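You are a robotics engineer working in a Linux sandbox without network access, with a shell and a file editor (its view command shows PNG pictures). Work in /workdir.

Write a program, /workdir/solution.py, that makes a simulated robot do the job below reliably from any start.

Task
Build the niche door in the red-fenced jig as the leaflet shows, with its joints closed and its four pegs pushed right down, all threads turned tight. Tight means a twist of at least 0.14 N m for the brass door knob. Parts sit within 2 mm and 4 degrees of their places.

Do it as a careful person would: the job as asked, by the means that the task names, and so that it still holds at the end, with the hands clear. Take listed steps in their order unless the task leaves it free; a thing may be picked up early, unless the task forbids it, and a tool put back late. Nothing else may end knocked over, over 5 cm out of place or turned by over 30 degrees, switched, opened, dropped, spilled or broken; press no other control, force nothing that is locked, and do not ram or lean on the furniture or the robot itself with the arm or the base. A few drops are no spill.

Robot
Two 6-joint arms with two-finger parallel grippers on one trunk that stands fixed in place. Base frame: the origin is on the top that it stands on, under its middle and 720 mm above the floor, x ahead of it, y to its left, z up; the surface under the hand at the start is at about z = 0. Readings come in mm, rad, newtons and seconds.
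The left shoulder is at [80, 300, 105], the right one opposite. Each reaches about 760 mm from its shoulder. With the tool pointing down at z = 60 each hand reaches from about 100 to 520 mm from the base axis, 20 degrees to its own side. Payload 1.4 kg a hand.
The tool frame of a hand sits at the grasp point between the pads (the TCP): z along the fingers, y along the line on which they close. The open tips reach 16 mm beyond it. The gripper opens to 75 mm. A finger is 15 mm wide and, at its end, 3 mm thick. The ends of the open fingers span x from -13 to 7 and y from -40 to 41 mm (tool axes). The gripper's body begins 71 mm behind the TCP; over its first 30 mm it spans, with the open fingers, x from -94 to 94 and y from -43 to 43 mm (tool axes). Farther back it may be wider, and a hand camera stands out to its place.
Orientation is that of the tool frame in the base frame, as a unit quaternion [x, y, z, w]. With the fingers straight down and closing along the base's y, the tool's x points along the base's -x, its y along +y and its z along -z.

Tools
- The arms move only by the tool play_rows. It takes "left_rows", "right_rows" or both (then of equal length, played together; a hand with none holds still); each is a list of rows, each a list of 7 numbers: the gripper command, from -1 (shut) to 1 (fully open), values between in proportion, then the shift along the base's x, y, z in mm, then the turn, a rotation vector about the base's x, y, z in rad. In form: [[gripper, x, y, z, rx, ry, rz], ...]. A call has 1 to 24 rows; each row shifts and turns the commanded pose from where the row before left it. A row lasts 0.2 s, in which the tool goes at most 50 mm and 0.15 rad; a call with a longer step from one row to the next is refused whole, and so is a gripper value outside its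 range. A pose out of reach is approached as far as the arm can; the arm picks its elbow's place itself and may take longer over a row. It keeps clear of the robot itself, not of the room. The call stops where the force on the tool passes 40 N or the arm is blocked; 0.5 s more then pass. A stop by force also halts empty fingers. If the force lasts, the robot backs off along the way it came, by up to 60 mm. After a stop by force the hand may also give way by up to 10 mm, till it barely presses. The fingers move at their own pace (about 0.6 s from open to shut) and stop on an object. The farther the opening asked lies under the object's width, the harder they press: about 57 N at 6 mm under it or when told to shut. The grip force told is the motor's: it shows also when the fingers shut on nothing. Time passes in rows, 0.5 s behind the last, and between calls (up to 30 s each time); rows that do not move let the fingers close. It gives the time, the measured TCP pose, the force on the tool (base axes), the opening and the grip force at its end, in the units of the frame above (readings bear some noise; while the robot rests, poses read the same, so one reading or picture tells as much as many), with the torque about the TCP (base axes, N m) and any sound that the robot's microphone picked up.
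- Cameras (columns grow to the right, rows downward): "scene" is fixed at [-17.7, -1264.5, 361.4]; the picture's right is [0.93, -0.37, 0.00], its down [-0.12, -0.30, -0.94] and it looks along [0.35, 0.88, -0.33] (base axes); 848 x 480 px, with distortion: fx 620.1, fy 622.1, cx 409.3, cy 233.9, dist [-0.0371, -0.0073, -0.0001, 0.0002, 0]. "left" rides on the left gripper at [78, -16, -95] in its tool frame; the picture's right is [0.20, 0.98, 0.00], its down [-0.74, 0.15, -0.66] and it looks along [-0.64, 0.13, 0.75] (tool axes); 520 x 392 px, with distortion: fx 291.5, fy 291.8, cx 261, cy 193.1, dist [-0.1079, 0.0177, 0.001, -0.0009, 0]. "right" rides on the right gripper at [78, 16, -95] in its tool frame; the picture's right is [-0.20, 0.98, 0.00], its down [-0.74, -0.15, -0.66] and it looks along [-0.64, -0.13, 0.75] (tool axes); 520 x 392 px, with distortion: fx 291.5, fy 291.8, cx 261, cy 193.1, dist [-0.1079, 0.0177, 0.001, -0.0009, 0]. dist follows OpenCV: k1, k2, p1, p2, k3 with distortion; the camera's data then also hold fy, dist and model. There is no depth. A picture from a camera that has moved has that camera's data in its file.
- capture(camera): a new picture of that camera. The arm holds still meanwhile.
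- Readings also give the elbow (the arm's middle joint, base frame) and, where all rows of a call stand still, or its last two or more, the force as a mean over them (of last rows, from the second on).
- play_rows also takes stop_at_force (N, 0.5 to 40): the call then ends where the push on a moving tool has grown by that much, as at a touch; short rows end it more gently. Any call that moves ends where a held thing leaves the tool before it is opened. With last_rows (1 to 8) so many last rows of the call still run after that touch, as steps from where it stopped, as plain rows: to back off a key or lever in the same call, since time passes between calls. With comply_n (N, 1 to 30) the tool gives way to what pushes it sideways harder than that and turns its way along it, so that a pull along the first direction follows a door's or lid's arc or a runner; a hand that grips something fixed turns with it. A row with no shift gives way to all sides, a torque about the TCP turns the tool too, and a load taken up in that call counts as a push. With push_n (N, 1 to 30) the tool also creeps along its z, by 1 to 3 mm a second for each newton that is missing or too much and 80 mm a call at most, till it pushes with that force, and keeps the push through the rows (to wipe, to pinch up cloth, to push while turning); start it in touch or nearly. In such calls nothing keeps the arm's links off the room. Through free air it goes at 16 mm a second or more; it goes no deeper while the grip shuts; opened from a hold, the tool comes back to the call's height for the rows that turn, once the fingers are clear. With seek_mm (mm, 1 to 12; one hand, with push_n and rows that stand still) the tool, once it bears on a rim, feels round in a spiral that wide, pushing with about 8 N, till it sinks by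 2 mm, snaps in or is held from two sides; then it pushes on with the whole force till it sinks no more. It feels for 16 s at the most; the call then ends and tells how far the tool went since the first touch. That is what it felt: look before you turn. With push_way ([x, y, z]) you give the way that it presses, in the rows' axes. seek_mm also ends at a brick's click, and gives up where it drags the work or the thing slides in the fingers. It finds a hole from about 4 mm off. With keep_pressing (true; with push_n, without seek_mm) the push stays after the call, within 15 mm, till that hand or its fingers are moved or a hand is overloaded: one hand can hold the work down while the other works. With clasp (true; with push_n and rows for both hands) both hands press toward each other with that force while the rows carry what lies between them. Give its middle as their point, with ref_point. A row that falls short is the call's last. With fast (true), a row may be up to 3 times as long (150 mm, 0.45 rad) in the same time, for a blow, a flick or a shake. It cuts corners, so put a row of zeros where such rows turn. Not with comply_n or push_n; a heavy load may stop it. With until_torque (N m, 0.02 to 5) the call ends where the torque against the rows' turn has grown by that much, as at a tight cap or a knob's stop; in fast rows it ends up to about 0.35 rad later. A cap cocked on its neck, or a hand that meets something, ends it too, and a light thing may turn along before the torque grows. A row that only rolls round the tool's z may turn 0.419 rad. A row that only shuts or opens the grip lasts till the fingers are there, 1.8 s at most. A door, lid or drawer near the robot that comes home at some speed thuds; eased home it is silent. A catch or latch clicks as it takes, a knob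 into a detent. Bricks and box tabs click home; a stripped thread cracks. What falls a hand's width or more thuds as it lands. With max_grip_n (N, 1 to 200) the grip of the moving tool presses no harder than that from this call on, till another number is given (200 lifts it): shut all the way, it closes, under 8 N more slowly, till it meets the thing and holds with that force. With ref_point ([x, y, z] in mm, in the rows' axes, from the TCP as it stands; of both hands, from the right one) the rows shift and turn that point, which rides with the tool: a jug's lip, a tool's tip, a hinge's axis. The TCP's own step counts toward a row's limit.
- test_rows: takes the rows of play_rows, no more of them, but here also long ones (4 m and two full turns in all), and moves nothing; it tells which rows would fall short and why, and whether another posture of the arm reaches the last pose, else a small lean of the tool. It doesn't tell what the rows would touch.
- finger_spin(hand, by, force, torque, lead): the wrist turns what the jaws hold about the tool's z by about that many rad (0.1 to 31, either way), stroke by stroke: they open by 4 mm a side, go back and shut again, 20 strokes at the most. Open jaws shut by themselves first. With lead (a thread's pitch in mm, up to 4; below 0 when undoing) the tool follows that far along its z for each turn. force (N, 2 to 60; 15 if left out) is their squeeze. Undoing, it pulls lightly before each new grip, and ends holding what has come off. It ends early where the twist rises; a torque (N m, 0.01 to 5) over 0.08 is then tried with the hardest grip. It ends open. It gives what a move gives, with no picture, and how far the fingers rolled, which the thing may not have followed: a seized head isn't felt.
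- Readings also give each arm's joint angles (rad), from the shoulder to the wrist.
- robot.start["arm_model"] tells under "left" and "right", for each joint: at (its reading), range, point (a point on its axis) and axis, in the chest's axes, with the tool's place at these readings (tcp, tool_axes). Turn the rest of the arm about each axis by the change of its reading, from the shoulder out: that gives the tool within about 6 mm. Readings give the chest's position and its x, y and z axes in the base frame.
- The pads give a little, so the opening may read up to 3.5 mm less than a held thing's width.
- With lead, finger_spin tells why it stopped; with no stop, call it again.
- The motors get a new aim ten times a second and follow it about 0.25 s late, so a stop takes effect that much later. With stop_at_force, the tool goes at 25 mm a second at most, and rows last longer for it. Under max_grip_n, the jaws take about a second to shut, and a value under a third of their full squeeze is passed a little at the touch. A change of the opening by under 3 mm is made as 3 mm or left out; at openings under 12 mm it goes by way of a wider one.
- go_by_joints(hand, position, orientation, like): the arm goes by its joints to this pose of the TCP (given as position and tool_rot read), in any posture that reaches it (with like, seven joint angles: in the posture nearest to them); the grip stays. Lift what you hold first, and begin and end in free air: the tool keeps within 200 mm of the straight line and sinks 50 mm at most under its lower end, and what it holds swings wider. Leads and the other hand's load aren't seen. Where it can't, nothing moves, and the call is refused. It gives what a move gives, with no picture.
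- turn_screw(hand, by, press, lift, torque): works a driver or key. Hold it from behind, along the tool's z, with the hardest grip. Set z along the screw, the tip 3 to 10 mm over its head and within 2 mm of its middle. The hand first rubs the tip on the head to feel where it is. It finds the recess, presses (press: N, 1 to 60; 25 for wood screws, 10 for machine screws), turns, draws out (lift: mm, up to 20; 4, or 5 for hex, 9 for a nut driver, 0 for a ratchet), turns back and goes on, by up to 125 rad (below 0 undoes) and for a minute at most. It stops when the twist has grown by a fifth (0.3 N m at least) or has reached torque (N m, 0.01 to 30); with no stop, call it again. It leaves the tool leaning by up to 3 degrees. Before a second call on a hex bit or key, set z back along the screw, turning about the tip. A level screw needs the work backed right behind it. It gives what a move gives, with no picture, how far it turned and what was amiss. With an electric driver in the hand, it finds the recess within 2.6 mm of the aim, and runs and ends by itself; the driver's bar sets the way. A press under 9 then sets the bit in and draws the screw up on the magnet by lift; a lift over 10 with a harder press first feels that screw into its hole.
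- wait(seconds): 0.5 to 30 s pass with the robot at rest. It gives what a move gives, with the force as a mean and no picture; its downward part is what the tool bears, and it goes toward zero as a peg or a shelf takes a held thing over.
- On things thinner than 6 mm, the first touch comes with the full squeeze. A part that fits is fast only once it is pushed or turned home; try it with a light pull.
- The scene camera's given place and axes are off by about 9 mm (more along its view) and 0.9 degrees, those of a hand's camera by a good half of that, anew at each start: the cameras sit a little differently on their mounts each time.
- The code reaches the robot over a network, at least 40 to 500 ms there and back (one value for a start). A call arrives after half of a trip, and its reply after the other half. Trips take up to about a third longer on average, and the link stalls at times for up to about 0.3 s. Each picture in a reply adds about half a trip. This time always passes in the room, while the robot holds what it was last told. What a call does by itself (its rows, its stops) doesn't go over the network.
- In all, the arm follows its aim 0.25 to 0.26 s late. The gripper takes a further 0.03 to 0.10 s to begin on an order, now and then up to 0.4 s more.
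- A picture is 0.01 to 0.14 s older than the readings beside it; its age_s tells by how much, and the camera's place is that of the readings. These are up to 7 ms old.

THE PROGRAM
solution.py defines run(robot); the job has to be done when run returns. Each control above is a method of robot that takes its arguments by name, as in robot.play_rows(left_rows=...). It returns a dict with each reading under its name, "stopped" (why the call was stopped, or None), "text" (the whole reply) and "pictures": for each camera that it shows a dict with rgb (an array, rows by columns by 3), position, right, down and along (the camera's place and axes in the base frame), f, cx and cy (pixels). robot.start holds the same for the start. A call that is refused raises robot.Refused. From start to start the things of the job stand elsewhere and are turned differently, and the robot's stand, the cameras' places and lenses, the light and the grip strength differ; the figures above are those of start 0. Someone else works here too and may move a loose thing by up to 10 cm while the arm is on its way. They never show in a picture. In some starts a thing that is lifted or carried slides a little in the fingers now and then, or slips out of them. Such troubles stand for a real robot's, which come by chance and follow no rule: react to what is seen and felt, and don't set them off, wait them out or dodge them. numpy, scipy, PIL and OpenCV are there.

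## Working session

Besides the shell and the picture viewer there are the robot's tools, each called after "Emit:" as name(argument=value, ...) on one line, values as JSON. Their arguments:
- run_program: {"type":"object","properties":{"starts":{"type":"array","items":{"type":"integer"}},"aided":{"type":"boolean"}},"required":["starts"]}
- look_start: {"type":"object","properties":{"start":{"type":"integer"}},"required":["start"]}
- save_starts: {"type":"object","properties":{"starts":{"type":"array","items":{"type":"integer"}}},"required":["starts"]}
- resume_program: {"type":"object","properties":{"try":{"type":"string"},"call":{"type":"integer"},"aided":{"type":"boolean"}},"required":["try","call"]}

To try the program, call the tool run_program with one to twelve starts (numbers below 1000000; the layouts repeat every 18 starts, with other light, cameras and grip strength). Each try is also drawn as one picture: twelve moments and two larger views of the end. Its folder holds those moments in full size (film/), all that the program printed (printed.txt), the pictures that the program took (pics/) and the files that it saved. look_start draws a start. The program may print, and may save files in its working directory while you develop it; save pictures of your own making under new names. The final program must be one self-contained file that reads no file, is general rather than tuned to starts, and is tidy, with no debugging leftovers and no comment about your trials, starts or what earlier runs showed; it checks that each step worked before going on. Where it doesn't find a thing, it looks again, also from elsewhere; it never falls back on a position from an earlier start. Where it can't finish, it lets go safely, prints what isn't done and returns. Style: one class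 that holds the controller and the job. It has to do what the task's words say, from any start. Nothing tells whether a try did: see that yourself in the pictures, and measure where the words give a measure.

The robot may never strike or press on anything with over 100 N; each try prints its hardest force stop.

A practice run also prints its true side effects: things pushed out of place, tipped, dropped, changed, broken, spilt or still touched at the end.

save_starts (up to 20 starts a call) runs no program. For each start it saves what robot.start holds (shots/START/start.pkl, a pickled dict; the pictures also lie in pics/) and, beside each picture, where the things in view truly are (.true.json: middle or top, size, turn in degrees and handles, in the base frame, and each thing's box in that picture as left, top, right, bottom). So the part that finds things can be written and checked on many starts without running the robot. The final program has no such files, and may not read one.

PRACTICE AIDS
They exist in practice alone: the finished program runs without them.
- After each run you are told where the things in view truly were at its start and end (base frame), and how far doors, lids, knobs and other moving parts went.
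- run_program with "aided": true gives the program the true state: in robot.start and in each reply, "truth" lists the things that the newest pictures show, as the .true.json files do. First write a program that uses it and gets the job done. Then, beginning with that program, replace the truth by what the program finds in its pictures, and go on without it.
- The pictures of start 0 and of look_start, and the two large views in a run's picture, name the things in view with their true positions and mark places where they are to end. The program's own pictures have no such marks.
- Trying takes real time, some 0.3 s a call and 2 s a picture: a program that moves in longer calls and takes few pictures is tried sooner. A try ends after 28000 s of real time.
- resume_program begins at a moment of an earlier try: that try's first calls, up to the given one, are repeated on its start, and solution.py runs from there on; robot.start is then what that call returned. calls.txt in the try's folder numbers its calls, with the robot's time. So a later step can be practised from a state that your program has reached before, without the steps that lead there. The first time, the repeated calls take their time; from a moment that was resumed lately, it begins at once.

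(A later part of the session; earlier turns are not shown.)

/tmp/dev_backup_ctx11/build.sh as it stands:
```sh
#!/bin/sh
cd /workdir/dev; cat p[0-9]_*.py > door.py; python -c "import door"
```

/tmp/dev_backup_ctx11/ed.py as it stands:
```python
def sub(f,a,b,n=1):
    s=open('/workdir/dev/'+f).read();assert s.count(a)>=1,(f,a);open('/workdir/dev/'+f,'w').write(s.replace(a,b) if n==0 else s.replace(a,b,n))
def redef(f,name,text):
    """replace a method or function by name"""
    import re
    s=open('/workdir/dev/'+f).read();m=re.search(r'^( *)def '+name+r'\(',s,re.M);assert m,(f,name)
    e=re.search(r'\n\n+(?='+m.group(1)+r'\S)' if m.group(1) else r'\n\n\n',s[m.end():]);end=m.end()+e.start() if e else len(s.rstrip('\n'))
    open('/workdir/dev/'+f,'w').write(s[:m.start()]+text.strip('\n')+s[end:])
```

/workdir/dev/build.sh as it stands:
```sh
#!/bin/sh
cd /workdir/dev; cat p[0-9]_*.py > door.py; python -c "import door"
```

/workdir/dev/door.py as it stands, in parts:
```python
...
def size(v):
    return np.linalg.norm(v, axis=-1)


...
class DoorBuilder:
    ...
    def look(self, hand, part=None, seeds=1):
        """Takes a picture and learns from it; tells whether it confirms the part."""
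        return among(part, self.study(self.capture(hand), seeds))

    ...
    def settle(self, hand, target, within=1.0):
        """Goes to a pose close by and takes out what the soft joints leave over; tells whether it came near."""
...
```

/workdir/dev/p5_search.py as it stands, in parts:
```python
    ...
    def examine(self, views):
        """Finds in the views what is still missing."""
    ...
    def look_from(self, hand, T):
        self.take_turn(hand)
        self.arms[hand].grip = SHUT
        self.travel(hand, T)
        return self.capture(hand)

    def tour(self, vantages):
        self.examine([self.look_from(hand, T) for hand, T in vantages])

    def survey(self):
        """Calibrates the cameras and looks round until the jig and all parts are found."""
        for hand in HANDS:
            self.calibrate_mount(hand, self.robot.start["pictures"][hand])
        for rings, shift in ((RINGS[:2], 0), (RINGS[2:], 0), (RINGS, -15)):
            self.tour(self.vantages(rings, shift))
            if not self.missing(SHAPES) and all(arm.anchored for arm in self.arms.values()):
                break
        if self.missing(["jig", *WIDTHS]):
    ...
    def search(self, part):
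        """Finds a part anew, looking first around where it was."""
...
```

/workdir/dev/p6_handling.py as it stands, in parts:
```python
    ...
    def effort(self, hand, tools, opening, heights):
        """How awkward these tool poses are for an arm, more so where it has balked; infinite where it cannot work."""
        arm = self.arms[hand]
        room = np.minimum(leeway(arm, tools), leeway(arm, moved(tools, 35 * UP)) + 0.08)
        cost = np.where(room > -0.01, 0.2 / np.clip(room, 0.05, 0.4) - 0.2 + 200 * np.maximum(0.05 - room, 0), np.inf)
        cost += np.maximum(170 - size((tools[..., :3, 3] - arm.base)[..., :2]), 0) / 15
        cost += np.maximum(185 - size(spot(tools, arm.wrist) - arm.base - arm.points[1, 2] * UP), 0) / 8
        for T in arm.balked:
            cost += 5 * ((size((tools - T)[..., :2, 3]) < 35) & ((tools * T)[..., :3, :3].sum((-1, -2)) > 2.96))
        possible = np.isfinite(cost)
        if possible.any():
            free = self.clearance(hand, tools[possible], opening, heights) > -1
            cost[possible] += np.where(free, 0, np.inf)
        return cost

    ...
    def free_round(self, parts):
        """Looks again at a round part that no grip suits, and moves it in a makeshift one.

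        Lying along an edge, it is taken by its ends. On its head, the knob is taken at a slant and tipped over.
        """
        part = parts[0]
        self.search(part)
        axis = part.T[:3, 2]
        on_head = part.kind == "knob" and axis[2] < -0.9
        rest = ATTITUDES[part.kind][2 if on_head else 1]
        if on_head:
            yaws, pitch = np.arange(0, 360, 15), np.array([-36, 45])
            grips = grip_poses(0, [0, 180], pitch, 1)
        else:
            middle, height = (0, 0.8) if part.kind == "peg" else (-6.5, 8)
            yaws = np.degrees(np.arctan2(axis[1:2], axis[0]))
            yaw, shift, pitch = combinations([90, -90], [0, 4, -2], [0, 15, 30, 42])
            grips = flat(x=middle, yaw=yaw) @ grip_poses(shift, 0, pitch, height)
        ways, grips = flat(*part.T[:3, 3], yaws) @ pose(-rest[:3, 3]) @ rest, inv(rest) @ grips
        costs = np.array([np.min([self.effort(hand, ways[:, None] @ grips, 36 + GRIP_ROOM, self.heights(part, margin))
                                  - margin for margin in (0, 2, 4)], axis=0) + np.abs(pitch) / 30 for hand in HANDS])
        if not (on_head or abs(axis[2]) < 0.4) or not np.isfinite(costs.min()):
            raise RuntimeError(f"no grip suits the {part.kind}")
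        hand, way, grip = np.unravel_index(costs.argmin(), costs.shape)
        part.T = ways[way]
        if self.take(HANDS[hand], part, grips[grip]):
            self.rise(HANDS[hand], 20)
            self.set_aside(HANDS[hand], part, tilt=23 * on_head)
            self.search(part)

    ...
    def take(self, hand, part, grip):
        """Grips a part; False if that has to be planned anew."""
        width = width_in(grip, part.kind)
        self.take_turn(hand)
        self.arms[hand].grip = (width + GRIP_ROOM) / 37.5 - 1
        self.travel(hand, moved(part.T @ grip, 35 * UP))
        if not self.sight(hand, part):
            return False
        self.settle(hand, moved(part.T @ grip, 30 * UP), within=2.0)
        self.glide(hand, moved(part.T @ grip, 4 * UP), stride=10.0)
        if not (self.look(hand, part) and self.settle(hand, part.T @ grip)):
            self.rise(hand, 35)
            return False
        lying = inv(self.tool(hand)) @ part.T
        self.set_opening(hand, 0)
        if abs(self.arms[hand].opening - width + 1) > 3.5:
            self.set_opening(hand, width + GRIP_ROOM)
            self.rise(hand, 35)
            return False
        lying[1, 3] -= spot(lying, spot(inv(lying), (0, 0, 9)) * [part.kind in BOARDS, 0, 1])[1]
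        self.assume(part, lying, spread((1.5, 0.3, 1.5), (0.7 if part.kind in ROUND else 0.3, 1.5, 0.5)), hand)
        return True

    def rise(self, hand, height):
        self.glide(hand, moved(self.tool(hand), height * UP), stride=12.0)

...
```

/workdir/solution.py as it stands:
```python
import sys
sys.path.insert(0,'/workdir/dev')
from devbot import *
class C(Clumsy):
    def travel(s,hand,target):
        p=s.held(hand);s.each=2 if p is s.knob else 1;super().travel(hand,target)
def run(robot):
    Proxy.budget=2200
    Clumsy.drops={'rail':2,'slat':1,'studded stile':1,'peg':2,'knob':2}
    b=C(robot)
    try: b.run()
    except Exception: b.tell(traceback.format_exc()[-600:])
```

```bash
cd /workdir; cat dev/p9_run.py dev/p8_pegs.py; cat dev/final.py
```

```text
    # ---- the job as a whole

    def leaflet_steps(self):
        """The steps in their order, each with the parts to choose from, the place in the door and the work."""
        steps = [(f"rail {k + 1}", self.rails, flat(102.5 * side, -97.5, 0, 90 * side), self.slide_rail)
                 for k, side in enumerate((1, -1))]
        steps += [(f"slat {k + 1}", self.slats, flat(0, -45 - 50 * k), self.slide_board) for k in range(3)]
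        steps += [("studded stile", [self.studded], STILE_PLACES["studded stile"], self.slide_board)]
        steps += [(f"peg {k + 1}", self.pegs, flat(x, y, 2), self.drive_peg)
                  for k, (y, x) in enumerate(zip(*combinations([-6.5, -188.5], [103, -103])))]
        steps += [("knob", [self.knob], flat(0, -195, 19), self.screw_knob),
                  ("door against the back fence", [self.grooved], STILE_PLACES["grooved stile"], self.square_up)]
        return [Record(name=name, parts=parts, place=place, work=work, part=None, tries=0)
                for name, parts, place, work in steps]

    def square_up(self, *_):
        """Pushes the door back into the jig, in which the knob's twist has shifted it."""
        self.push_home(self.studded, STILE_PLACES["studded stile"], aside=40)
        return self.grooved

    def seated(self, part, place):
        miss = self.offset(part, place)
        if part.kind in ROUND:
            return size(miss[:2]) < 4 and miss[2] < 1.8
        gap = 1.5 if part.kind in STILE_PLACES else 3.5
        return abs(miss[0]) < 2.5 and -gap < miss[1] < 4 and abs(miss[2]) < 3 and abs(miss[5]) < np.radians(2.5)

    def come_apart(self, step):
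        """Whether a finished step has to be done again. A slat that is short is pushed home by the next board."""
        gap = -self.offset(step.part, step.place)[1]
        if step.part.kind == "rail" and not self.studded.fitted and gap > 4:
            return True
        if step.part is self.studded and not all(peg.fitted for peg in self.pegs) and gap > 2.2:
            return True
        return self.begun([step.part], step.place) is None

    def recover(self, place):
        """Frees the hands after a mishap: a load is left in its seat or set aside, a lost one is looked for."""
        for hand, arm in self.arms.items():
            part, arm.aim, lost = self.held(hand), None, self.dropped(hand)
            if lost:
                self.assume(part, self.where(part), RESTING)
                self.set_opening(hand, 20)
            elif part and self.begun([part], place) is None:
                self.rise(hand, 25)
                self.set_aside(hand, part)
            elif part and part.kind in ROUND:
                self.release(hand, part, place)
            elif part:
                self.let_go(hand, part, self.door() @ place, 7)
            if self.tool(hand)[2, 3] < 85:
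                self.rise(hand, 95 - self.tool(hand)[2, 3])
            if lost:
                self.unsettle(None, 2)
                self.search(part)

    def take_stock(self, part):
        """Inspects the door, and marks the steps that have come undone."""
        self.inspect(part)
        undone = [step for step in self.steps if step.part and self.come_apart(step)]
        for step in undone:
            self.debug("apart " + step.name, self.offset(step.part, step.place))
            step.part.fitted, step.part = False, None
        return undone

    def attempt(self, step):
        """Does a step, and marks it as done if the pictures then show it to be."""
        parts = [part for part in step.parts if not part.fitted]
        if step.tries > 1:
            self.recover(step.place)
            if self.take_stock(self.begun(parts, step.place)):
                return
        part = step.work(parts, step.place)
        self.take_stock(part)
        self.debug(part.kind, self.offset(part, step.place), self.seated(part, step.place))
        if self.seated(part, step.place):
            step.part, part.fitted = part, True

    def build(self):
        while step := next((step for step in self.steps if step.part is None), None):
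            if step.tries == 7 or self.reading["clock"] > 6000:
                raise RuntimeError(f"the step '{step.name}' keeps failing")
            self.checkpoint(step)
            step.tries += 1
            try:
                self.attempt(step)
            except self.troubles as trouble:
                self.tell(f"Trying again: {trouble}.")

    def stand_back(self):
        """Ends with one hand parked and the other high over the door."""
        for hand, T in islice(self.viewpoints(spot(self.door(), (0, -100, 19)), 430), 1):
            self.take_turn(hand)
            self.travel(hand, T)

    def withdraw(self):
        """Puts down whatever is still held and gets both hands clear of the work."""
        place = next((step.place for step in self.steps if step.part is None), np.eye(4))
        for action, argument in [(self.recover, place)] + [(self.park, hand) for hand in HANDS]:
            try:
                action(argument)
            except self.troubles as trouble:
                print(f"While withdrawing: {trouble}.")

    def run(self):
        try:
            self.survey()
            self.build()
            self.stand_back()
        except self.troubles as trouble:
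            print(f"Giving up: {trouble}.")
            self.withdraw()
        undone = [step.name for step in self.steps if step.part is None]
        print("Not done: " + ", ".join(undone) + "." if undone else "The door is built.")


def run(robot):
    DoorBuilder(robot).run()

    # ---- pegs and knob

    def enter(self, parts, place, rim, goal, swing=0):
        """Gets one of the round parts into a hole or onto the stud, from its rim to a goal, both in mm over its place.

        The grip can then swing by so many degrees. Gives the slide that leads down to the place.
        """
        turns, stuck = place @ flat(yaw=np.arange(0, 360, 15)), self.begun(parts, place)
        stages = [moved(turns, (rim + 7) * UP), turns @ flat(yaw=swing / 2), turns @ flat(yaw=swing)]
        goals = self.door(place) @ np.stack(stages, 1)
        plan = self.fetch([stuck], goals, swing != 0, lift=0) if stuck else self.fetch(parts, goals, swing != 0)
        hand, part, place = plan.hand, plan.part, turns[plan.goal]
        if stuck:
            place = flat(*place[:3, 3], heading(inv(self.door(place)) @ self.where(part)))
        else:
            self.travel(hand, self.tool_for(part, self.door(place) @ moved(place, (rim + 19) * UP)))
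            if not self.check_hold(hand, part):
                raise RuntimeError(f"the {part.kind} does not show in the fingers")
            for _ in range(2):
                over = self.tool_for(part, self.door(place) @ moved(place, (rim + 7) * UP))
                if not self.settle(hand, over, within=0.7):
                    raise RuntimeError(f"the {part.kind} does not get to its seat")
                self.look(hand)
            self.debug("hover", self.offset(part, place), True)
        home = place @ inv(part.T)
        slide = Record(hand=hand, part=part, door=self.door(place), home=home, pivot=home[:3, 3])
        if not stuck and not self.sink(slide, rim, goal):
            raise RuntimeError(f"the {part.kind} does not find its seat")
        return slide

    def sink(self, slide, rim, goal):
        """Lowers a part from the rim to the goal; tells whether it got there.

        Where it stays on the rim it is stroked across, only toward the back fence: the other way opens the joints.
        """
        for x, stops in [(0, (0, 3.5))] + [(x, (-4.5, 0, 4.5)) for x in (0, 2, -2, 4, -4, 1, -1, 3, -3)]:
            self.settle(slide.hand, slide.door @ pose((x, stops[0], rim + 2)) @ slide.home, within=0.8)
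            self.lean(slide, (x, stops[0], rim - 2.5), (0, 0, 0), stride=3.0)
            for y in stops:
                depth = self.progress(slide)[2]
                self.lean(slide, (x, y, depth), (0, 1.3 * (y > stops[0]), -2.5), stride=3.0)
                for push in (4, 5, 6):
                    self.lean(slide, self.progress(slide) - UP, (0, 0.4, -push), stride=3.0)
                    before, depth = depth, self.progress(slide)[2]
                    if not goal < depth < rim + 5:
                        return depth < rim and size(self.progress(slide)[:2]) < 9
                    if depth > before - 0.8:
                        break
            self.lean(slide, self.progress(slide) * [1, 1, 0] + (rim + 2) * UP, (0, 0, 0), stride=3.0)
        return False

    def release(self, hand, part, place):
        """Lets go of a round part that sits in its hole or on the stud; a peg that is not far in may lean."""
        self.press(hand, self.tool(hand))
        T = inv(self.door(place)) @ self.where(part)
        lean = 5 if part.kind == "peg" and T[2, 3] > place[2, 3] + 4 else 0.05
        T = self.door(place) @ flat(*place[:2, 3], T[2, 3], heading(T))
        self.attach(part, T, self.stile_at(place), spread((0.3, 0.3, 1.2), (lean, lean, 0.05)))
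        self.set_opening(hand, WIDTHS[part.kind] + 14)

    def drive_peg(self, pegs, place):
        """Pushes a peg down. Where it stops on the tenon the joint is open, and is drawn or else pushed shut."""
        slide = self.enter(pegs, place, 17, 11.7)
        for push in (5, 10, 16, 22):
            self.lean(slide, self.progress(slide) * [1, 1, 0], (0, 0, -push), stride=3.0)
            if push > 5 and self.progress(slide)[2] < 0:
                break
            for side in (0, 1, -1) * (push < 16):
                if self.progress(slide)[2] > 5:
                    self.lean(slide, self.progress(slide) + (side, 1, 0), (1.5 * side, 3, -2), stride=3.0)
        self.debug("depth", np.r_[self.progress(slide), 0, 0, 0], True)
        self.lean(slide, self.progress(slide), (0, 0, -1))
        self.release(slide.hand, slide.part, place)
        self.rise(slide.hand, 25)
        self.confirm(slide.hand, slide.part)
        if self.begun([slide.part], place) and self.offset(slide.part, place)[2] > 5:
            self.push_home(self.studded, STILE_PLACES["studded stile"], aside=0.7 * place[0, 3])
            self.loosen(slide.part.slot, spread((1, 2, 5), (4, 4, 0)))
        return slide.part

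    def swing(self, hand, hold, step, room):
        """Tool poses that turn a grip in steps about the knob's axis, while the joints keep some room."""
        T = self.where(self.knob)
        tools = flat(*T[:3, 3], heading(T) + step * np.arange(25)) @ hold
        return tools[:1 + np.argmin(np.r_[leeway(self.arms[hand], tools[1:]) > room, False])]

    def regrip_knob(self, hand, place, force):
        knob, hold = self.knob, self.grips(self.knob).poses[0]
        self.release(hand, knob, place)
        back = self.swing(hand, hold, 10, 0.15)
        self.glide(hand, *back)
        knob.T = back[-1] @ inv(hold)
        self.review(hand, knob)
        self.settle(hand, knob.T @ hold)
        lying = inv(self.tool(hand)) @ knob.T
        self.set_opening(hand, 0, force)
        lying[1, 3] = 0
        self.assume(knob, lying, spread(0.5, 0.3), hand)

    def turn_knob(self, hand, step, pieces, twists, limit):
        """Turns the knob clockwise until the twist is up by a limit on its usual run; tells whether it came to that."""
        path = self.swing(hand, inv(self.knob.T), -step, 0.1)
        for piece in np.array_split(path, min(pieces, len(path))):
            self.press(hand, *piece, force=-1.5 * UP)
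            twists.append(self.arms[hand].torque[2])
            if twists[-1] > min(np.median(twists), 0.15) + limit:
                return True
        return False

    def screw_knob(self, knobs, place):
        """Runs the knob down in a grip that slips before the thread could strip, then tightens it by its twist."""
        hand, twists = self.enter(knobs, place, 11, 6.5, swing=-120).hand, [0.0] * 3
        self.set_opening(hand, 0, TURNING_GRIP)
        for _ in range(20):
            if self.turn_knob(hand, 10, 6, twists, SNUG):
                self.regrip_knob(hand, place, 200)
                if self.turn_knob(hand, 1.2, 25, twists, TIGHT):
                    self.tell("tight", np.array(twists[-6:]), "idle %.2f" % np.median(twists), "strokes", _)
                    self.release(hand, self.knob, place)
                    self.rise(hand, 30)
                    self.confirm(hand, self.knob)
                    return self.knob
            self.debug("stroke %s" % np.array(twists[-6:]), self.offset(self.knob, place), True)
            self.regrip_knob(hand, place, TURNING_GRIP)
        raise RuntimeError("the knob does not tighten")
"""door.py -> ../solution.py without the development hooks"""
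import re,subprocess,sys
subprocess.run('/workdir/dev/build.sh',check=True)
s=open('/workdir/dev/door.py').read()
s=re.sub(r'\n    def debug(_guess)?\(.*\n        .*\n','',s)
s=s.replace('self.tell(f"Trying again','print(f"Trying again')
s=re.sub(r'(?m)^ +self\.(debug|debug_guess|say|tell|checkpoint)\(.*\n','',s)
assert not re.search(r'debug|\.tell|\.say|checkpoint',s)
compile(s,'solution.py','exec')
open(sys.argv[1] if sys.argv[1:] else '/workdir/solution.py','w').write(s);print(s.count('\n'),'lines')
```

```bash
cd /workdir/dev; cat > /tmp/e.py <<'EOF'
from ed import *
sub('p5_search.py','''    def tour(self, vantages):
        self.examine([self.look_from(hand, T) for hand, T in vantages])
''','''    def tour(self, vantages):
        """Looks for what is missing from these vantages, leaving out those that an arm does not get to."""
        views = []
        for hand, T in vantages:
            try:
                views.append(self.look_from(hand, T))
            except self.troubles as trouble:
                print(f"Leaving out a view: {trouble}.")
        if views:
            self.examine(views)
''')
sub('p6_handling.py','''        cost += np.maximum(185 - size(spot''','''        cost += np.maximum(210 - size(tools[..., :2, 3]), 0) / 12
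        cost += np.maximum(185 - size(spot''')
sub('p6_handling.py','''        part = parts[0]
        self.search(part)
        axis''','''        part = parts[self.random.integers(len(parts))]
        self.search(part)
        axis''')
sub('p6_handling.py','''        if not (self.look(hand, part) and self.settle(hand, part.T @ grip)):
            self.rise(hand, 35)
''','''        if not (self.look(hand, part) and self.settle(hand, part.T @ grip)):
            self.arms[hand].balked.append(part.T @ grip)
            self.rise(hand, 35)
''')
EOF
PYTHONPATH=. python /tmp/e.py; cat p7_job.py
```

```text
    # ---- sliding the boards together

    def stile_at(self, place):
        """The stile that a place is reckoned from: a peg or the knob goes by the one that it sits in."""
        return self.studded if place[2, 3] > 0 and place[1, 3] < -100 else self.grooved

    def door(self, place=np.eye(4)):
        """The door's frame as seen from a place: on the plate under the grooved stile's middle, with the jig's axes."""
        stile = self.stile_at(place)
        return stile.T @ inv(STILE_PLACES[stile.kind])

    def offset(self, part, place):
        """How far a part is from its place: shift in the door's axes, then turn."""
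        door = self.jig.T @ flat(z=PLATE_TOP) if part is self.grooved else self.door(place)
        return between(place, inv(door) @ self.where(part))

    def begun(self, parts, place):
        """The part, if any, that lies at a place or on its way into it."""
        for part in parts:
            miss = self.offset(part, place)
            if part.kind in ROUND:
                if size(miss[:2]) < 5 and miss[2] < (13 if part.kind == "peg" else 9) and self.where(part)[2, 2] > 0.9:
                    return part
            elif mouth_of(part, place) - 8 < miss[1] < 25 and (np.abs(miss[[0, 2, 5]]) < (15, 4, 0.4)).all():
                return part
        return None

    def guided(self, board, place):
        """Whether a board is so far in, with both of its corners, that a push will bring it home."""
        miss = self.offset(board, place)
        enough = min(mouth_of(board, place) + 40, -PUSHED[board.kind] - 8)
        return self.begun([board], place) is board and miss[1] - 80 * abs(miss[5]) > enough and abs(miss[5]) < 0.07

    def unsettle(self, part, mm):
        """Allows for the door's parts, and one that is being added, having been shifted by about so many mm."""
        touched = [body for body in self.known()
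                   if (body.fitted or body is part or body is self.grooved) and not body.holder]
        self.loosen_together(touched, spread((0.5, 1.5 * mm, 0), (0, 0, 0.2)))
        for body in touched:
            self.loosen(body.slot, spread(0.15, 0) if body.kind in ROUND else spread((0.5, mm, 0), (0, 0, 0.4)))
        return touched

    def review(self, hand, part):
        """Looks at the door after it was touched; tells whether the part shows."""
        self.unsettle(part, 1)
        return self.look(hand, part, seeds=4)

    def confirm(self, hand, part):
        """Finds where a part lies that was just let go: from here, from higher up, or else by a search."""
        if not self.review(hand, part):
            self.rise(hand, 30)
            self.loosen(part.slot, spread((3, 4, 3 * (part.kind in ROUND)), (0, 0, 3)))
            if not self.look(hand, part, seeds=12):
                self.search(part)

    def inspect(self, part):
        """Looks at the door from above, then at each part that has not shown, and searches for it if need be."""
        closed = self.begun([self.studded], STILE_PLACES["studded stile"])
        unseen = [body for body in self.unsettle(part, 3) if not (closed and body.kind in ("rail", "slat"))]
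        vantages, target = islice(self.viewpoints(spot(self.door(), (0, -100, 19)), 280), 1), None
        while unseen:
            for hand, T in vantages:
                shown = self.study(self.look_from(hand, T), seeds=8)
                unseen = [body for body in unseen if not (among(body, shown) and self.pinned(body))]
                if not among(target, unseen):
                    break
            if among(target, unseen):
                self.search(unseen.pop(0))
            if unseen:
                target = unseen[0]
                vantages = self.viewpoints(spot(target.T, 19 * UP), 250)

    def pinned(self, body):
        """Whether the pictures have fixed how far a part is slid into the jig."""
        return self.covariance[body.slot[1], body.slot[1]] < self.covariance[self.jig.slot[1], self.jig.slot[1]] + 5

    def lay_down(self, parts, place, short, aside=0.0):
        """Lays one of the parts on the plate before its mouth, in a grip that reaches to short mm before its place.

        A part that is stuck on its way is drawn back instead. Gives the slide that begins there, with a light grip,
        so that the part lies flat.
        """
        stuck, start = self.begun(parts, place), np.array([aside, mouth_of(parts[0], place) - 11, 0])
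        goals = self.door() @ pose([[start, (0, -short, 0)]]) @ place
        plan = self.fetch([stuck], goals, lift=0) if stuck else self.fetch(parts, goals)
        hand, part = plan.hand, plan.part
        if not stuck:
            self.travel(hand, self.tool_for(part, self.door() @ pose(start + 14 * UP) @ place))
            if not self.check_hold(hand, part):
                raise RuntimeError(f"the {part.kind} does not show in the fingers")
            self.settle(hand, self.tool_for(part, self.door() @ pose(start + 10 * UP) @ place), within=1.2)
            self.look(hand)
        slide = Record(hand=hand, part=part, door=self.door(), home=place @ inv(part.T), place=place,
                       pivot=spot(place, 10 * UP))
        if stuck:
            for y in np.linspace(self.progress(slide)[1], start[1], 6)[1:]:
                self.lean(slide, (0, y, 0), (0, -1.5, -1))
        else:
            self.settle(hand, slide.door @ pose(start + 3 * UP) @ slide.home)
        self.lean(slide, start, (0, 0, -2))
        self.set_opening(hand, 0, LIGHT_GRIP)
        slide.opening = self.arms[hand].opening
        return slide

    def progress(self, slide):
        """Where the slide's pivot, which rides with the tool, is from its end, in the door's axes."""
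        return spot(inv(slide.door) @ self.tool(slide.hand) @ inv(slide.home), slide.pivot) - slide.pivot

    def lean(self, slide, offset, force, yaw=0.0, stride=6.0):
        """Sends the pivot to an offset from the slide's end, pressing with a force; both are in the door's axes."""
        self.press(slide.hand, slide.door @ flat(*(slide.pivot + offset), yaw) @ pose(-slide.pivot) @ slide.home,
                   force=slide.door[:3, :3] @ force, stride=stride)
        self.debug(f"  lean {np.round(offset, 1)} {np.round(force, 1)} {yaw}", np.r_[self.progress(slide), between(slide.home, inv(slide.door) @ self.tool(slide.hand))[3:]], True)

    def twisted(self, slide):
        """Whether the board has caught and turned in the light grip, which pries the fingers apart."""
        return self.arms[slide.hand].opening > slide.opening + 1.2

    def advance(self, slide, goal, sideways=0.0, aside=0.0):
        """Slides on in short pushes; tells whether the part got to the goal."""
        push = 1.5
        while push < 6 and not self.twisted(slide):
            before = self.progress(slide)[1]
            self.lean(slide, (aside, min(before + 16, goal), 0), (sideways, push, -2))
            if self.progress(slide)[1] > goal - 2:
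                return True
            push += 2 * (self.progress(slide)[1] < before + 3)
        return False

    def creep(self, slide, goal, sideways, yaw):
        """Slides on in steps too light to twist a part that catches; tells whether it got to the goal."""
        stalls = 0
        while self.progress(slide)[1] < goal - 1.5:
            if stalls == 3 or self.twisted(slide):
                return False
            before = self.progress(slide)[1]
            offset = (0.6 * sideways, min(before + 4, goal), 0)
            self.lean(slide, offset, (sideways, 1 + 0.75 * stalls, -2), yaw, stride=2.0)
            stalls = stalls + 1 if self.progress(slide)[1] < before + 1.5 else 0
        return True

    def thread_in(self, slide, mouth):
        """Works a slat into the rails' grooves: askew with one corner, then, moved over to that side, with the other.

        It does not push on while it moves over, or it would drag the loose rail along that it has come up against.
        """
        for sideways in (2.0, 2.5, 3.0, -2.0, -2.5, -3.0, 3.5, -3.5):
            skew = 4 * np.sign(sideways)
            if abs(sideways) in (2, 3.5):
                self.lean(slide, (0, mouth - 9, 0), (0, -1, -2), skew / 2)
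            self.lean(slide, (-0.5 * sideways, mouth - 4, 0), (-0.8 * sideways, -0.5, -2), skew)
            self.creep(slide, mouth + 3.5, -0.6 * sideways, skew)
            reached = min(self.progress(slide)[1], mouth + 3)
            self.lean(slide, (0.6 * sideways, reached, 0), (sideways, -0.3, -2), 0.75 * skew)
            if self.creep(slide, mouth + 17, 0.8 * sideways, skew / 4):
                return True
        return False

    def feel_on(self, slide, mouth):
        """Works the studded stile onto the rails' tenons, sweeping it sideways along their ends."""
        for sweep in (1.5, -1.5, 2.0, -2.0, 2.5, -2.5, 3.0, -3.0):
            self.lean(slide, (0, mouth - 8, 0), (-sweep / 2, 0, -2), -np.sign(sweep))
            if self.creep(slide, mouth + 14, -0.7 * sweep, -np.sign(sweep)) or self.creep(slide, mouth + 14, sweep, 0):
                return True
        return False

    def leave(self, slide, room):
        """Lets go of the board where it is, which may be short of where the fingers have got to."""
        self.lean(slide, self.progress(slide) * [1, 1, 0], (0, 0, 0))
        self.let_go(slide.hand, slide.part, slide.door @ slide.place, room)
        beyond = max(self.offset(slide.part, slide.place)[1], 0)
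        self.assume(slide.part, moved(slide.part.T, -beyond * slide.door[:3, 1]),
                    spread((1.5, 2 + beyond, 0.1), (0.05, 0.05, 1.5)))

    def slide_rail(self, rails, place):
        """Leads the tenon into the stile's groove, along it to the mortise, and home."""
        rail, out = self.begun(rails, place), np.sign(place[0, 3])
        if rail is None or not self.guided(rail, place):
            slide = self.lay_down(rails, place, 0, -3.5 * out)
            self.advance(slide, -27, aside=-2.5 * out)
            for sideways in (3, 4.5, 6):
                here = self.progress(slide)[1]
                self.lean(slide, (0, here, 0), (sideways * out, 0, -2), yaw=-sideways * out / 1.5)
                self.lean(slide, (0, here + 4, 0), (sideways * out / 2, 3, -2), yaw=-sideways * out / 3)
                self.advance(slide, 0, sideways=out)
                if self.progress(slide)[1] > -18:
                    self.lean(slide, (0, 0, 0), (2 * out, 5, -2))
                    break
            self.leave(slide, 12)
            # The inner finger nudges the rail against the fence, which leaves the most room for the slats.
            rail, here = slide.part, self.progress(slide)[1]
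            self.lean(slide, (0, here, 3), (0, 0, 0))
            self.lean(slide, (7 * out, here, 3), (2 * out, 0, 0))
            self.lean(slide, (out, here, 3), (0, 0, 0))
            self.glide(slide.hand, slide.door @ pose((out, here, 45)) @ slide.home, stride=10.0)
            self.confirm(slide.hand, rail)
            self.debug("left at", self.offset(rail, place), True)
        if self.guided(rail, place) and self.offset(rail, place)[1] < -1.5:
            self.push_home(rail, place)
        return rail

    def slide_board(self, boards, place):
        """Slides a slat or the studded stile in as far as the leading finger has room, and pushes it home."""
        board, short = self.begun(boards, place), PUSHED[boards[0].kind]
        if board is None or not self.guided(board, place):
            slide = self.lay_down(boards, place, short)
            if (self.thread_in if slide.part.kind == "slat" else self.feel_on)(slide, mouth_of(slide.part, place)):
                self.advance(slide, -short)
            self.leave(slide, 7)
            above = self.progress(slide) * [1, 1, 0] + 35 * UP
            self.glide(slide.hand, slide.door @ pose(above) @ slide.home, stride=10.0)
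            board = slide.part
            self.confirm(slide.hand, board)
            self.debug("left at", self.offset(board, place), True)
        if self.guided(board, place):
            self.push_home(board, place)
        return board

    def stance(self, points, yaws, heights):
        """The hand and the tool's axes that bring the shut fingertips most easily to all of these points."""
        yaw, pitch = combinations(yaws, [0, 10, 20, 28, 35])
        axes = grip_poses(0, yaw, pitch, 0)
        tools = pose(points)[:, None] @ axes
        costs = np.array([self.effort(hand, tools, 0, heights).max(0) + pitch / 15 for hand in HANDS])
        if not np.isfinite(costs.min()):
            raise RuntimeError("a place on the door cannot be reached")
        hand, choice = np.unravel_index(costs.argmin(), costs.shape)
        return HANDS[hand], axes[choice]

    def push_home(self, part, place, aside=0.0):
        """Pushes a part toward the back fence with the shut fingertips, harder as long as it is short of its place."""
        door, gap = self.door(), self.offset(part, place)[1]
        tip = np.array([place[0, 3] + aside, carry(place, part.shape.points)[:, 1].min() - 3.5, 3])
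        hand, axes = self.stance(carry(door, [tip + [0, gap - 8, 0], tip - [0, 4, 0]]),
                                 heading(door) + np.array([0, 180]), self.heights(part))
        home = inv(door) @ pose(spot(door, tip)) @ axes
        slide = Record(hand=hand, door=door, home=home, pivot=home[:3, 3])
        self.take_turn(hand)
        self.arms[hand].grip = SHUT
        self.travel(hand, door @ pose((0, gap - 9, 18)) @ slide.home)
        self.look(hand)
        self.settle(hand, door @ pose((0, gap - 9, 0)) @ slide.home, within=1.5)
        for force in (1.5, 4, 10, 17, 25):
            while True:
                before = self.progress(slide)[1]
                self.lean(slide, (0, min(before + 16, 0), 0), (0, force, 0))
                if not before + 3 < self.progress(slide)[1] < -3:
                    break
            if force >= 10 and self.progress(slide)[1] > 0:
                break
        reached = min(self.progress(slide)[1], 0)
        self.lean(slide, (0, reached - 6, 0), (0, 0, 0))
        self.glide(hand, door @ pose((0, reached - 8, 50)) @ slide.home)
        self.assume(part, door @ pose((0, reached, 0)) @ place, spread((1, 3, 0.1), (0.05, 0.05, 1)))
        slack = self.offset(self.grooved, STILE_PLACES[self.grooved.kind])[1]
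        for body in self.unsettle(part, abs(slack) / 3):
            body.T = moved(body.T, -slack * door[:3, 1])
        self.confirm(hand, part)
        self.debug("pushed to", self.offset(part, place), True)

    def debug(self, what, step, quiet=False):
        (self.say if quiet else self.tell)(what, np.r_[step[:3], np.degrees(step[3:])].round(1))
```

```bash
cd /workdir; grep -n "Leaving out\|210 - size\|random.integers(len(parts))\|balked.append" dev/p*.py; python dev/final.py; awk 'length>120' solution.py | head; grep -n -i "trial\|debug\|starts" solution.py | head; python -c "import solution"; ls runs | tail -5
```

```text
dev/p5_search.py:184:                print(f"Leaving out a view: {trouble}.")
dev/p6_handling.py:33:        cost += np.maximum(210 - size(tools[..., :2, 3]), 0) / 12
dev/p6_handling.py:171:        part = parts[self.random.integers(len(parts))]
dev/p6_handling.py:216:            self.arms[hand].balked.append(part.T @ grip)
1993 lines
041_start39
041_start42
041_start44
041_start50
041_start51
```

Emit:
run_program(starts=[55,56,58,59,61,63,64,65,66,67])

```text
start 55: the program ran to its end; ended at 1338 s after 773 calls; force stops 0; side effects: none; picture: runs/042_start55/film.png
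truly, at the start (base frame, mm): studded door stile middle [228.0, -526.0, 15.0], turned -88.0 degrees; door rail middle [238.0, -805.0, 10.0], turned 177.0 degrees; door rail middle [341.0, -691.0, 10.0], turned -25.0 degrees; beadboard slat middle [203.0, -74.0, 8.0], turned 89.0 degrees; beadboard slat middle [206.0, 8.0, 8.0], turned -83.0 degrees; beadboard slat middle [329.0, 160.0, 8.0], turned 6.0 degrees; walnut peg middle [502.0, 151.0, 18.0], turned -124.0 degrees; walnut peg middle [543.0, 18.0, 18.0], turned -115.0 degrees; walnut peg middle [495.0, -24.0, 18.0], turned -19.0 degrees; walnut peg middle [384.0, -14.0, 18.0], turned -79.0 degrees; brass door knob middle [457.0, -536.0, 14.0], turned 179.0 degrees; grooved door stile middle [340.0, -167.0, 22.0], turned -90.0 degrees; leaflet middle [617.0, -303.0, 133.0], turned -86.0 degrees
truly, at the end (base frame, mm): studded door stile middle [339.0, -362.0, 27.0], turned -90.0 degrees; door rail middle [237.0, -264.0, 22.0], turned -90.0 degrees; door rail middle [442.0, -264.0, 22.0], turned 90.0 degrees; beadboard slat middle [339.0, -311.0, 20.0], turned -90.0 degrees; beadboard slat middle [339.0, -212.0, 20.0], turned -90.0 degrees; beadboard slat middle [339.0, -262.0, 20.0], turned -90.0 degrees; walnut peg middle [443.0, -355.0, 32.0], turned -105.0 degrees; walnut peg middle [236.0, -173.0, 32.0], turned -20.0 degrees; brass door knob middle [339.0, -362.0, 45.0], turned -165.0 degrees; grooved door stile middle [339.0, -167.0, 22.0], turned -90.0 degrees
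The door is built.

start 56: the program ran to its end; ended at 1775 s after 924 calls; force stops 0; side effects: none; picture: runs/042_start56/film.png
truly, at the start (base frame, mm): studded door stile middle [240.0, -141.0, 15.0], turned -86.0 degrees; door rail middle [344.0, -229.0, 10.0], turned 6.0 degrees; door rail middle [343.0, -370.0, 10.0], turned 30.0 degrees; beadboard slat middle [311.0, 326.0, 8.0], turned -82.0 degrees; beadboard slat middle [191.0, 435.0, 8.0], turned -105.0 degrees; beadboard slat middle [241.0, 635.0, 8.0], turned 47.0 degrees; walnut peg middle [489.0, 517.0, 18.0], turned -22.0 degrees; walnut peg middle [470.0, 443.0, 18.0], turned 76.0 degrees; walnut peg middle [579.0, 314.0, 18.0], turned 32.0 degrees; walnut peg middle [515.0, 317.0, 18.0], turned 107.0 degrees; brass door knob middle [516.0, -228.0, 14.0], turned -48.0 degrees; grooved door stile middle [340.0, 233.0, 22.0], turned -90.0 degrees; leaflet middle [621.0, 66.0, 133.0], turned -102.0 degrees
truly, at the end (base frame, mm): studded door stile middle [339.0, 38.0, 27.0], turned -90.0 degrees; door rail middle [442.0, 136.0, 22.0], turned 90.0 degrees; door rail middle [237.0, 136.0, 22.0], turned -90.0 degrees; beadboard slat middle [339.0, 89.0, 20.0], turned -90.0 degrees; beadboard slat middle [339.0, 188.0, 20.0], turned -90.0 degrees; beadboard slat middle [339.0, 138.0, 20.0], turned -90.0 degrees; walnut peg middle [443.0, 45.0, 32.0], turned -45.0 degrees; walnut peg middle [442.0, 226.0, 32.0], turned 45.0 degrees; walnut peg middle [236.0, 45.0, 32.0], turned 12.0 degrees; walnut peg middle [235.0, 226.0, 32.0], turned 18.0 degrees; brass door knob middle [339.0, 38.0, 45.0], turned -42.0 degrees; grooved door stile middle [339.0, 233.0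, 22.0], turned -90.0 degrees; leaflet middle [621.0, 66.0, 133.0], turned -102.0 degrees
Trying again: the left arm was stopped: stopped in row 24 (left hand): the held thing left the tool; the commanded pose is now the measured one.
The door is built.

start 58: the program ran to its end; ended at 2969 s after 1374 calls; force stops 0; side effects: none; picture: runs/042_start58/film.png
truly, at the start (base frame, mm): studded door stile middle [306.0, -113.0, 15.0], turned -94.0 degrees; door rail middle [290.0, -199.0, 10.0], turned -1.0 degrees; door rail middle [271.0, -377.0, 10.0], turned -44.0 degrees; beadboard slat middle [262.0, 339.0, 8.0], turned -102.0 degrees; beadboard slat middle [272.0, 437.0, 8.0], turned -90.0 degrees; beadboard slat middle [171.0, 584.0, 8.0], turned -39.0 degrees; walnut peg middle [393.0, 553.0, 18.0], turned -126.0 degrees; walnut peg middle [586.0, 384.0, 18.0], turned 30.0 degrees; walnut peg middle [484.0, 303.0, 18.0], turned -44.0 degrees; walnut peg middle [400.0, 414.0, 18.0], turned -87.0 degrees; brass door knob middle [597.0, -220.0, 14.0], turned 16.0 degrees; grooved door stile middle [340.0, 233.0, 22.0], turned -90.0 degrees
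truly, at the end (base frame, mm): studded door stile middle [340.0, 38.0, 27.0], turned -90.0 degrees; door rail middle [442.0, 136.0, 22.0], turned 90.0 degrees; door rail middle [237.0, 136.0, 22.0], turned 90.0 degrees; beadboard slat middle [339.0, 138.0, 20.0], turned -90.0 degrees; beadboard slat middle [339.0, 188.0, 20.0], turned -90.0 degrees; beadboard slat middle [340.0, 89.0, 20.0], turned -90.0 degrees; walnut peg middle [236.0, 227.0, 32.0], turned 62.0 degrees; walnut peg middle [443.0, 45.0, 32.0], turned 75.0 degrees; walnut peg middle [236.0, 45.0, 32.0], turned 33.0 degrees; walnut peg middle [443.0, 226.0, 32.0], turned 74.0 degrees; brass door knob middle [340.0, 38.0, 45.0], turned 25.0 degrees; grooved door stile middle [339.0, 233.0, 22.0], turned -90.0 degrees
Trying again: the right arm was stopped: stopped in row 22 (right hand): the held thing left the tool; the commanded pose is now the measured one.
Trying again: the left arm was stopped: stopped in row 1 (left hand): the held thing left the tool; the commanded pose is now the measured one.
Trying again: the left arm was stopped: stopped in row 22 (left hand): the held thing left the tool; the commanded pose is now the measured one.
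Trying again: no peg could be taken.
The door is built.

start 59: the program ran to its end; ended at 1399 s after 807 calls; force stops 0; side effects: none; picture: runs/042_start59/film.png
truly, at the start (base frame, mm): studded door stile middle [296.0, -95.0, 15.0], turned -91.0 degrees; door rail middle [287.0, -178.0, 10.0], turned -8.0 degrees; door rail middle [393.0, -263.0, 10.0], turned 0.0 degrees; beadboard slat middle [333.0, 365.0, 8.0], turned -79.0 degrees; beadboard slat middle [147.0, 488.0, 8.0], turned -32.0 degrees; beadboard slat middle [412.0, 564.0, 8.0], turned 68.0 degrees; walnut peg middle [281.0, 432.0, 18.0], turned 106.0 degrees; walnut peg middle [492.0, 297.0, 18.0], turned 55.0 degrees; walnut peg middle [592.0, 327.0, 18.0], turned -59.0 degrees; walnut peg middle [500.0, 360.0, 18.0], turned 80.0 degrees; brass door knob middle [269.0, -359.0, 14.0], turned 128.0 degrees; leaflet middle [610.0, 16.0, 133.0], turned -88.0 degrees; grooved door stile middle [340.0, 233.0, 22.0], turned -90.0 degrees
truly, at the end (base frame, mm): studded door stile middle [339.0, 38.0, 27.0], turned -90.0 degrees; door rail middle [237.0, 136.0, 22.0], turned -90.0 degrees; door rail middle [442.0, 136.0, 22.0], turned 90.0 degrees; beadboard slat middle [340.0, 138.0, 20.0], turned -90.0 degrees; beadboard slat middle [340.0, 188.0, 20.0], turned -90.0 degrees; beadboard slat middle [339.0, 89.0, 20.0], turned -90.0 degrees; walnut peg middle [443.0, 226.0, 32.0], turned -15.0 degrees; walnut peg middle [236.0, 227.0, 32.0], turned -76.0 degrees; walnut peg middle [236.0, 45.0, 32.0], turned -64.0 degrees; walnut peg middle [443.0, 45.0, 32.0], turned 46.0 degrees; brass door knob middle [339.0, 38.0, 45.0], turned -95.0 degrees; grooved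 door stile middle [340.0, 233.0, 22.0], turned -90.0 degrees; leaflet middle [610.0, 16.0, 133.0], turned -88.0 degrees
The door is built.

start 61: the program ran to its end; ended at 2111 s after 1058 calls; force stops 0; side effects: door hinge stile was pushed out of place; picture: runs/042_start61/film.png
truly, at the start (base frame, mm): studded door stile middle [392.0, -106.0, 15.0], turned -89.0 degrees; door rail middle [341.0, -182.0, 10.0], turned -7.0 degrees; door rail middle [322.0, -394.0, 10.0], turned 81.0 degrees; beadboard slat middle [284.0, 334.0, 8.0], turned -87.0 degrees; beadboard slat middle [228.0, 438.0, 8.0], turned -75.0 degrees; beadboard slat middle [127.0, 574.0, 8.0], turned 78.0 degrees; walnut peg middle [464.0, 454.0, 18.0], turned -101.0 degrees; walnut peg middle [587.0, 360.0, 18.0], turned -64.0 degrees; walnut peg middle [511.0, 298.0, 18.0], turned 66.0 degrees; walnut peg middle [472.0, 361.0, 18.0], turned -79.0 degrees; brass door knob middle [524.0, -327.0, 14.0], turned 21.0 degrees; grooved door stile middle [340.0, 233.0, 22.0], turned -90.0 degrees
truly, at the end (base frame, mm): studded door stile middle [308.0, -23.0, 28.0], turned -63.0 degrees; door rail middle [354.0, 111.0, 25.0], turned 118.0 degrees; door rail middle [171.0, 17.0, 27.0], turned -62.0 degrees; beadboard slat middle [285.0, 22.0, 23.0], turned -63.0 degrees; beadboard slat middle [261.0, 66.0, 25.0], turned -63.0 degrees; beadboard slat middle [238.0, 111.0, 27.0], turned -63.0 degrees; walnut peg middle [312.0, 192.0, 39.0], turned -77.0 degrees; walnut peg middle [214.0, -65.0, 34.0], turned -48.0 degrees; walnut peg middle [397.0, 30.0, 33.0], turned 75.0 degrees; walnut peg middle [128.0, 97.0, 42.0], turned 40.0 degrees; brass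 door knob middle [309.0, -23.0, 46.0], turned 150.0 degrees; grooved door stile middle [217.0, 151.0, 30.0], turned -63.0 degrees
Trying again: the slat does not show in the fingers.
Trying again: the left arm was stopped: it lost its load.
Trying again: the left arm was stopped: stopped in row 3 (left hand): the held thing left the tool; the commanded pose is now the measured one.
Trying again: the left arm was stopped: out of reach.
Trying again: the left arm was stopped: out of reach.
Trying again: the left arm was stopped: out of reach.
Trying again: the left arm was stopped: stopped in row 5 (left hand): the held thing left the tool; the commanded pose is now the measured one.
Trying again: the grooved stile shows nowhere.
Giving up: the step 'knob' keeps failing.
Not done: knob, door against the back fence.

start 63: the program ran to its end; ended at 1627 s after 844 calls; force stops 0; side effects: none; picture: runs/042_start63/film.png
truly, at the start (base frame, mm): studded door stile middle [356.0, -128.0, 15.0], turned -94.0 degrees; door rail middle [236.0, -248.0, 10.0], turned 9.0 degrees; door rail middle [567.0, -257.0, 10.0], turned 80.0 degrees; beadboard slat middle [254.0, 328.0, 8.0], turned -91.0 degrees; beadboard slat middle [273.0, 413.0, 8.0], turned -81.0 degrees; beadboard slat middle [315.0, 600.0, 8.0], turned 52.0 degrees; walnut peg middle [294.0, 499.0, 18.0], turned -31.0 degrees; walnut peg middle [508.0, 364.0, 18.0], turned -159.0 degrees; walnut peg middle [411.0, 335.0, 18.0], turned -30.0 degrees; walnut peg middle [421.0, 293.0, 18.0], turned -137.0 degrees; brass door knob middle [367.0, -353.0, 14.0], turned -111.0 degrees; grooved door stile middle [340.0, 233.0, 22.0], turned -90.0 degrees; leaflet middle [610.0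, 119.0, 133.0], turned -91.0 degrees
truly, at the end (base frame, mm): studded door stile middle [340.0, 38.0, 27.0], turned -90.0 degrees; door rail middle [237.0, 136.0, 22.0], turned -90.0 degrees; door rail middle [442.0, 136.0, 22.0], turned 90.0 degrees; beadboard slat middle [340.0, 89.0, 20.0], turned -90.0 degrees; beadboard slat middle [340.0, 138.0, 20.0], turned -90.0 degrees; beadboard slat middle [340.0, 188.0, 20.0], turned -90.0 degrees; walnut peg middle [443.0, 226.0, 32.0], turned 59.0 degrees; walnut peg middle [236.0, 45.0, 32.0], turned 115.0 degrees; walnut peg middle [236.0, 227.0, 32.0], turned -101.0 degrees; walnut peg middle [443.0, 45.0, 32.0], turned -74.0 degrees; brass door knob middle [340.0, 38.0, 45.0], turned -153.0 degrees; grooved door stile middle [339.0, 233.0, 22.0], turned -90.0 degrees
The door is built.

start 64: the program ran to its end; ended at 1587 s after 852 calls; force stops 0; side effects: none; picture: runs/042_start64/film.png
truly, at the start (base frame, mm): studded door stile middle [274.0, -395.0, 15.0], turned -90.0 degrees; door rail middle [334.0, -682.0, 10.0], turned -137.0 degrees; door rail middle [251.0, -503.0, 10.0], turned -26.0 degrees; beadboard slat middle [298.0, 55.0, 8.0], turned -103.0 degrees; beadboard slat middle [395.0, 266.0, 8.0], turned 178.0 degrees; beadboard slat middle [297.0, 339.0, 8.0], turned 179.0 degrees; walnut peg middle [537.0, 51.0, 18.0], turned -45.0 degrees; walnut peg middle [358.0, 125.0, 18.0], turned -41.0 degrees; walnut peg middle [416.0, 106.0, 18.0], turned 26.0 degrees; brass door knob middle [680.0, -480.0, 14.0], turned -40.0 degrees; leaflet middle [625.0, -216.0, 133.0], turned -79.0 degrees; grooved door stile middle [340.0, -67.0, 22.0], turned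 -90.0 degrees
truly, at the end (base frame, mm): studded door stile middle [340.0, -262.0, 27.0], turned -90.0 degrees; door rail middle [237.0, -164.0, 22.0], turned -90.0 degrees; door rail middle [442.0, -164.0, 22.0], turned 90.0 degrees; beadboard slat middle [340.0, -112.0, 20.0], turned -90.0 degrees; beadboard slat middle [339.0, -162.0, 20.0], turned -90.0 degrees; beadboard slat middle [339.0, -211.0, 20.0], turned -90.0 degrees; walnut peg middle [236.0, -255.0, 32.0], turned -112.0 degrees; walnut peg middle [443.0, -255.0, 32.0], turned -16.0 degrees; brass door knob middle [340.0, -262.0, 45.0], turned 56.0 degrees; grooved door stile middle [340.0, -67.0, 22.0], turned -90.0 degrees
Trying again: a place on the door cannot be reached.
Trying again: no grip suits the knob.
The door is built.

start 65: the program ran to its end; ended at 1736 s after 969 calls; force stops 0; side effects: none; picture: runs/042_start65/film.png
truly, at the start (base frame, mm): studded door stile middle [433.0, -79.0, 15.0], turned 91.0 degrees; door rail middle [300.0, -235.0, 10.0], turned 37.0 degrees; door rail middle [387.0, -411.0, 10.0], turned -170.0 degrees; beadboard slat middle [229.0, 332.0, 8.0], turned 79.0 degrees; beadboard slat middle [242.0, 455.0, 8.0], turned -71.0 degrees; beadboard slat middle [344.0, 629.0, 8.0], turned 67.0 degrees; walnut peg middle [566.0, 481.0, 18.0], turned 63.0 degrees; walnut peg middle [389.0, 431.0, 18.0], turned 103.0 degrees; walnut peg middle [502.0, 287.0, 18.0], turned -167.0 degrees; walnut peg middle [464.0, 325.0, 18.0], turned 57.0 degrees; brass door knob middle [552.0, -342.0, 14.0], turned -52.0 degrees; grooved door stile middle [340.0, 233.0, 22.0], turned -90.0 degrees; leaflet middle [665.0, 175.0, 133.0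], turned -89.0 degrees
truly, at the end (base frame, mm): studded door stile middle [339.0, 38.0, 27.0], turned -90.0 degrees; door rail middle [442.0, 136.0, 22.0], turned 90.0 degrees; door rail middle [237.0, 136.0, 22.0], turned -90.0 degrees; beadboard slat middle [339.0, 89.0, 20.0], turned -90.0 degrees; beadboard slat middle [339.0, 188.0, 20.0], turned -90.0 degrees; beadboard slat middle [339.0, 138.0, 20.0], turned -90.0 degrees; walnut peg middle [235.0, 45.0, 32.0], turned 39.0 degrees; walnut peg middle [443.0, 226.0, 32.0], turned -74.0 degrees; walnut peg middle [443.0, 45.0, 32.0], turned 165.0 degrees; walnut peg middle [236.0, 227.0, 32.0], turned 125.0 degrees; brass door knob middle [339.0, 38.0, 45.0], turned -20.0 degrees; grooved door stile middle [339.0, 233.0, 22.0], turned -90.0 degrees
The door is built.

start 66: the program ran to its end; ended at 1577 s after 826 calls; force stops 0; side effects: none; picture: runs/042_start66/film.png
truly, at the start (base frame, mm): studded door stile middle [355.0, -90.0, 15.0], turned 89.0 degrees; door rail middle [215.0, -264.0, 10.0], turned -41.0 degrees; door rail middle [546.0, -277.0, 10.0], turned 89.0 degrees; beadboard slat middle [217.0, 336.0, 8.0], turned -103.0 degrees; beadboard slat middle [318.0, 431.0, 8.0], turned -90.0 degrees; beadboard slat middle [210.0, 520.0, 8.0], turned 80.0 degrees; walnut peg middle [406.0, 540.0, 18.0], turned -155.0 degrees; walnut peg middle [469.0, 431.0, 18.0], turned 139.0 degrees; walnut peg middle [475.0, 360.0, 18.0], turned -141.0 degrees; walnut peg middle [414.0, 350.0, 18.0], turned -102.0 degrees; brass door knob middle [391.0, -321.0, 14.0], turned 81.0 degrees; grooved door stile middle [340.0, 233.0, 22.0], turned -90.0 degrees;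 leaflet middle [608.0, 181.0, 133.0], turned -92.0 degrees
truly, at the end (base frame, mm): studded door stile middle [340.0, 38.0, 27.0], turned -90.0 degrees; door rail middle [442.0, 136.0, 22.0], turned 90.0 degrees; door rail middle [237.0, 136.0, 22.0], turned -90.0 degrees; beadboard slat middle [340.0, 88.0, 20.0], turned -90.0 degrees; beadboard slat middle [340.0, 188.0, 20.0], turned -90.0 degrees; beadboard slat middle [340.0, 138.0, 20.0], turned -90.0 degrees; walnut peg middle [444.0, 45.0, 32.0], turned 166.0 degrees; walnut peg middle [237.0, 45.0, 32.0], turned -88.0 degrees; walnut peg middle [236.0, 227.0, 32.0], turned -57.0 degrees; walnut peg middle [443.0, 226.0, 32.0], turned 30.0 degrees; brass door knob middle [340.0, 38.0, 45.0], turned 87.0 degrees; grooved door stile middle [340.0, 233.0, 22.0], turned -90.0 degrees
The door is built.

start 67: the program ran to its end; ended at 1336 s after 801 calls; force stops 0; side effects: none; picture: runs/042_start67/film.png
truly, at the start (base frame, mm): studded door stile middle [242.0, -95.0, 15.0], turned -103.0 degrees; door rail middle [223.0, -203.0, 10.0], turned 0.0 degrees; door rail middle [366.0, -357.0, 10.0], turned 152.0 degrees; beadboard slat middle [227.0, 346.0, 8.0], turned -87.0 degrees; beadboard slat middle [323.0, 462.0, 8.0], turned -92.0 degrees; beadboard slat middle [303.0, 594.0, 8.0], turned 135.0 degrees; walnut peg middle [558.0, 500.0, 18.0], turned 119.0 degrees; walnut peg middle [503.0, 393.0, 18.0], turned -73.0 degrees; walnut peg middle [467.0, 394.0, 18.0], turned 151.0 degrees; walnut peg middle [479.0, 427.0, 18.0], turned 40.0 degrees; brass door knob middle [409.0, -205.0, 14.0], turned 53.0 degrees; grooved door stile middle [340.0, 233.0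, 22.0], turned -90.0 degrees
truly, at the end (base frame, mm): studded door stile middle [339.0, 38.0, 27.0], turned -90.0 degrees; door rail middle [237.0, 136.0, 22.0], turned -90.0 degrees; door rail middle [442.0, 136.0, 22.0], turned 90.0 degrees; beadboard slat middle [339.0, 138.0, 20.0], turned -90.0 degrees; beadboard slat middle [339.0, 188.0, 20.0], turned -90.0 degrees; beadboard slat middle [339.0, 89.0, 20.0], turned -90.0 degrees; walnut peg middle [236.0, 45.0, 32.0], turned 94.0 degrees; walnut peg middle [443.0, 45.0, 32.0], turned -104.0 degrees; walnut peg middle [442.0, 226.0, 32.0], turned -76.0 degrees; walnut peg middle [235.0, 227.0, 32.0], turned -93.0 degrees; brass door knob middle [339.0, 38.0, 45.0], turned 72.0 degrees; grooved door stile middle [339.0, 233.0, 22.0], turned -90.0 degrees
The door is built.
```

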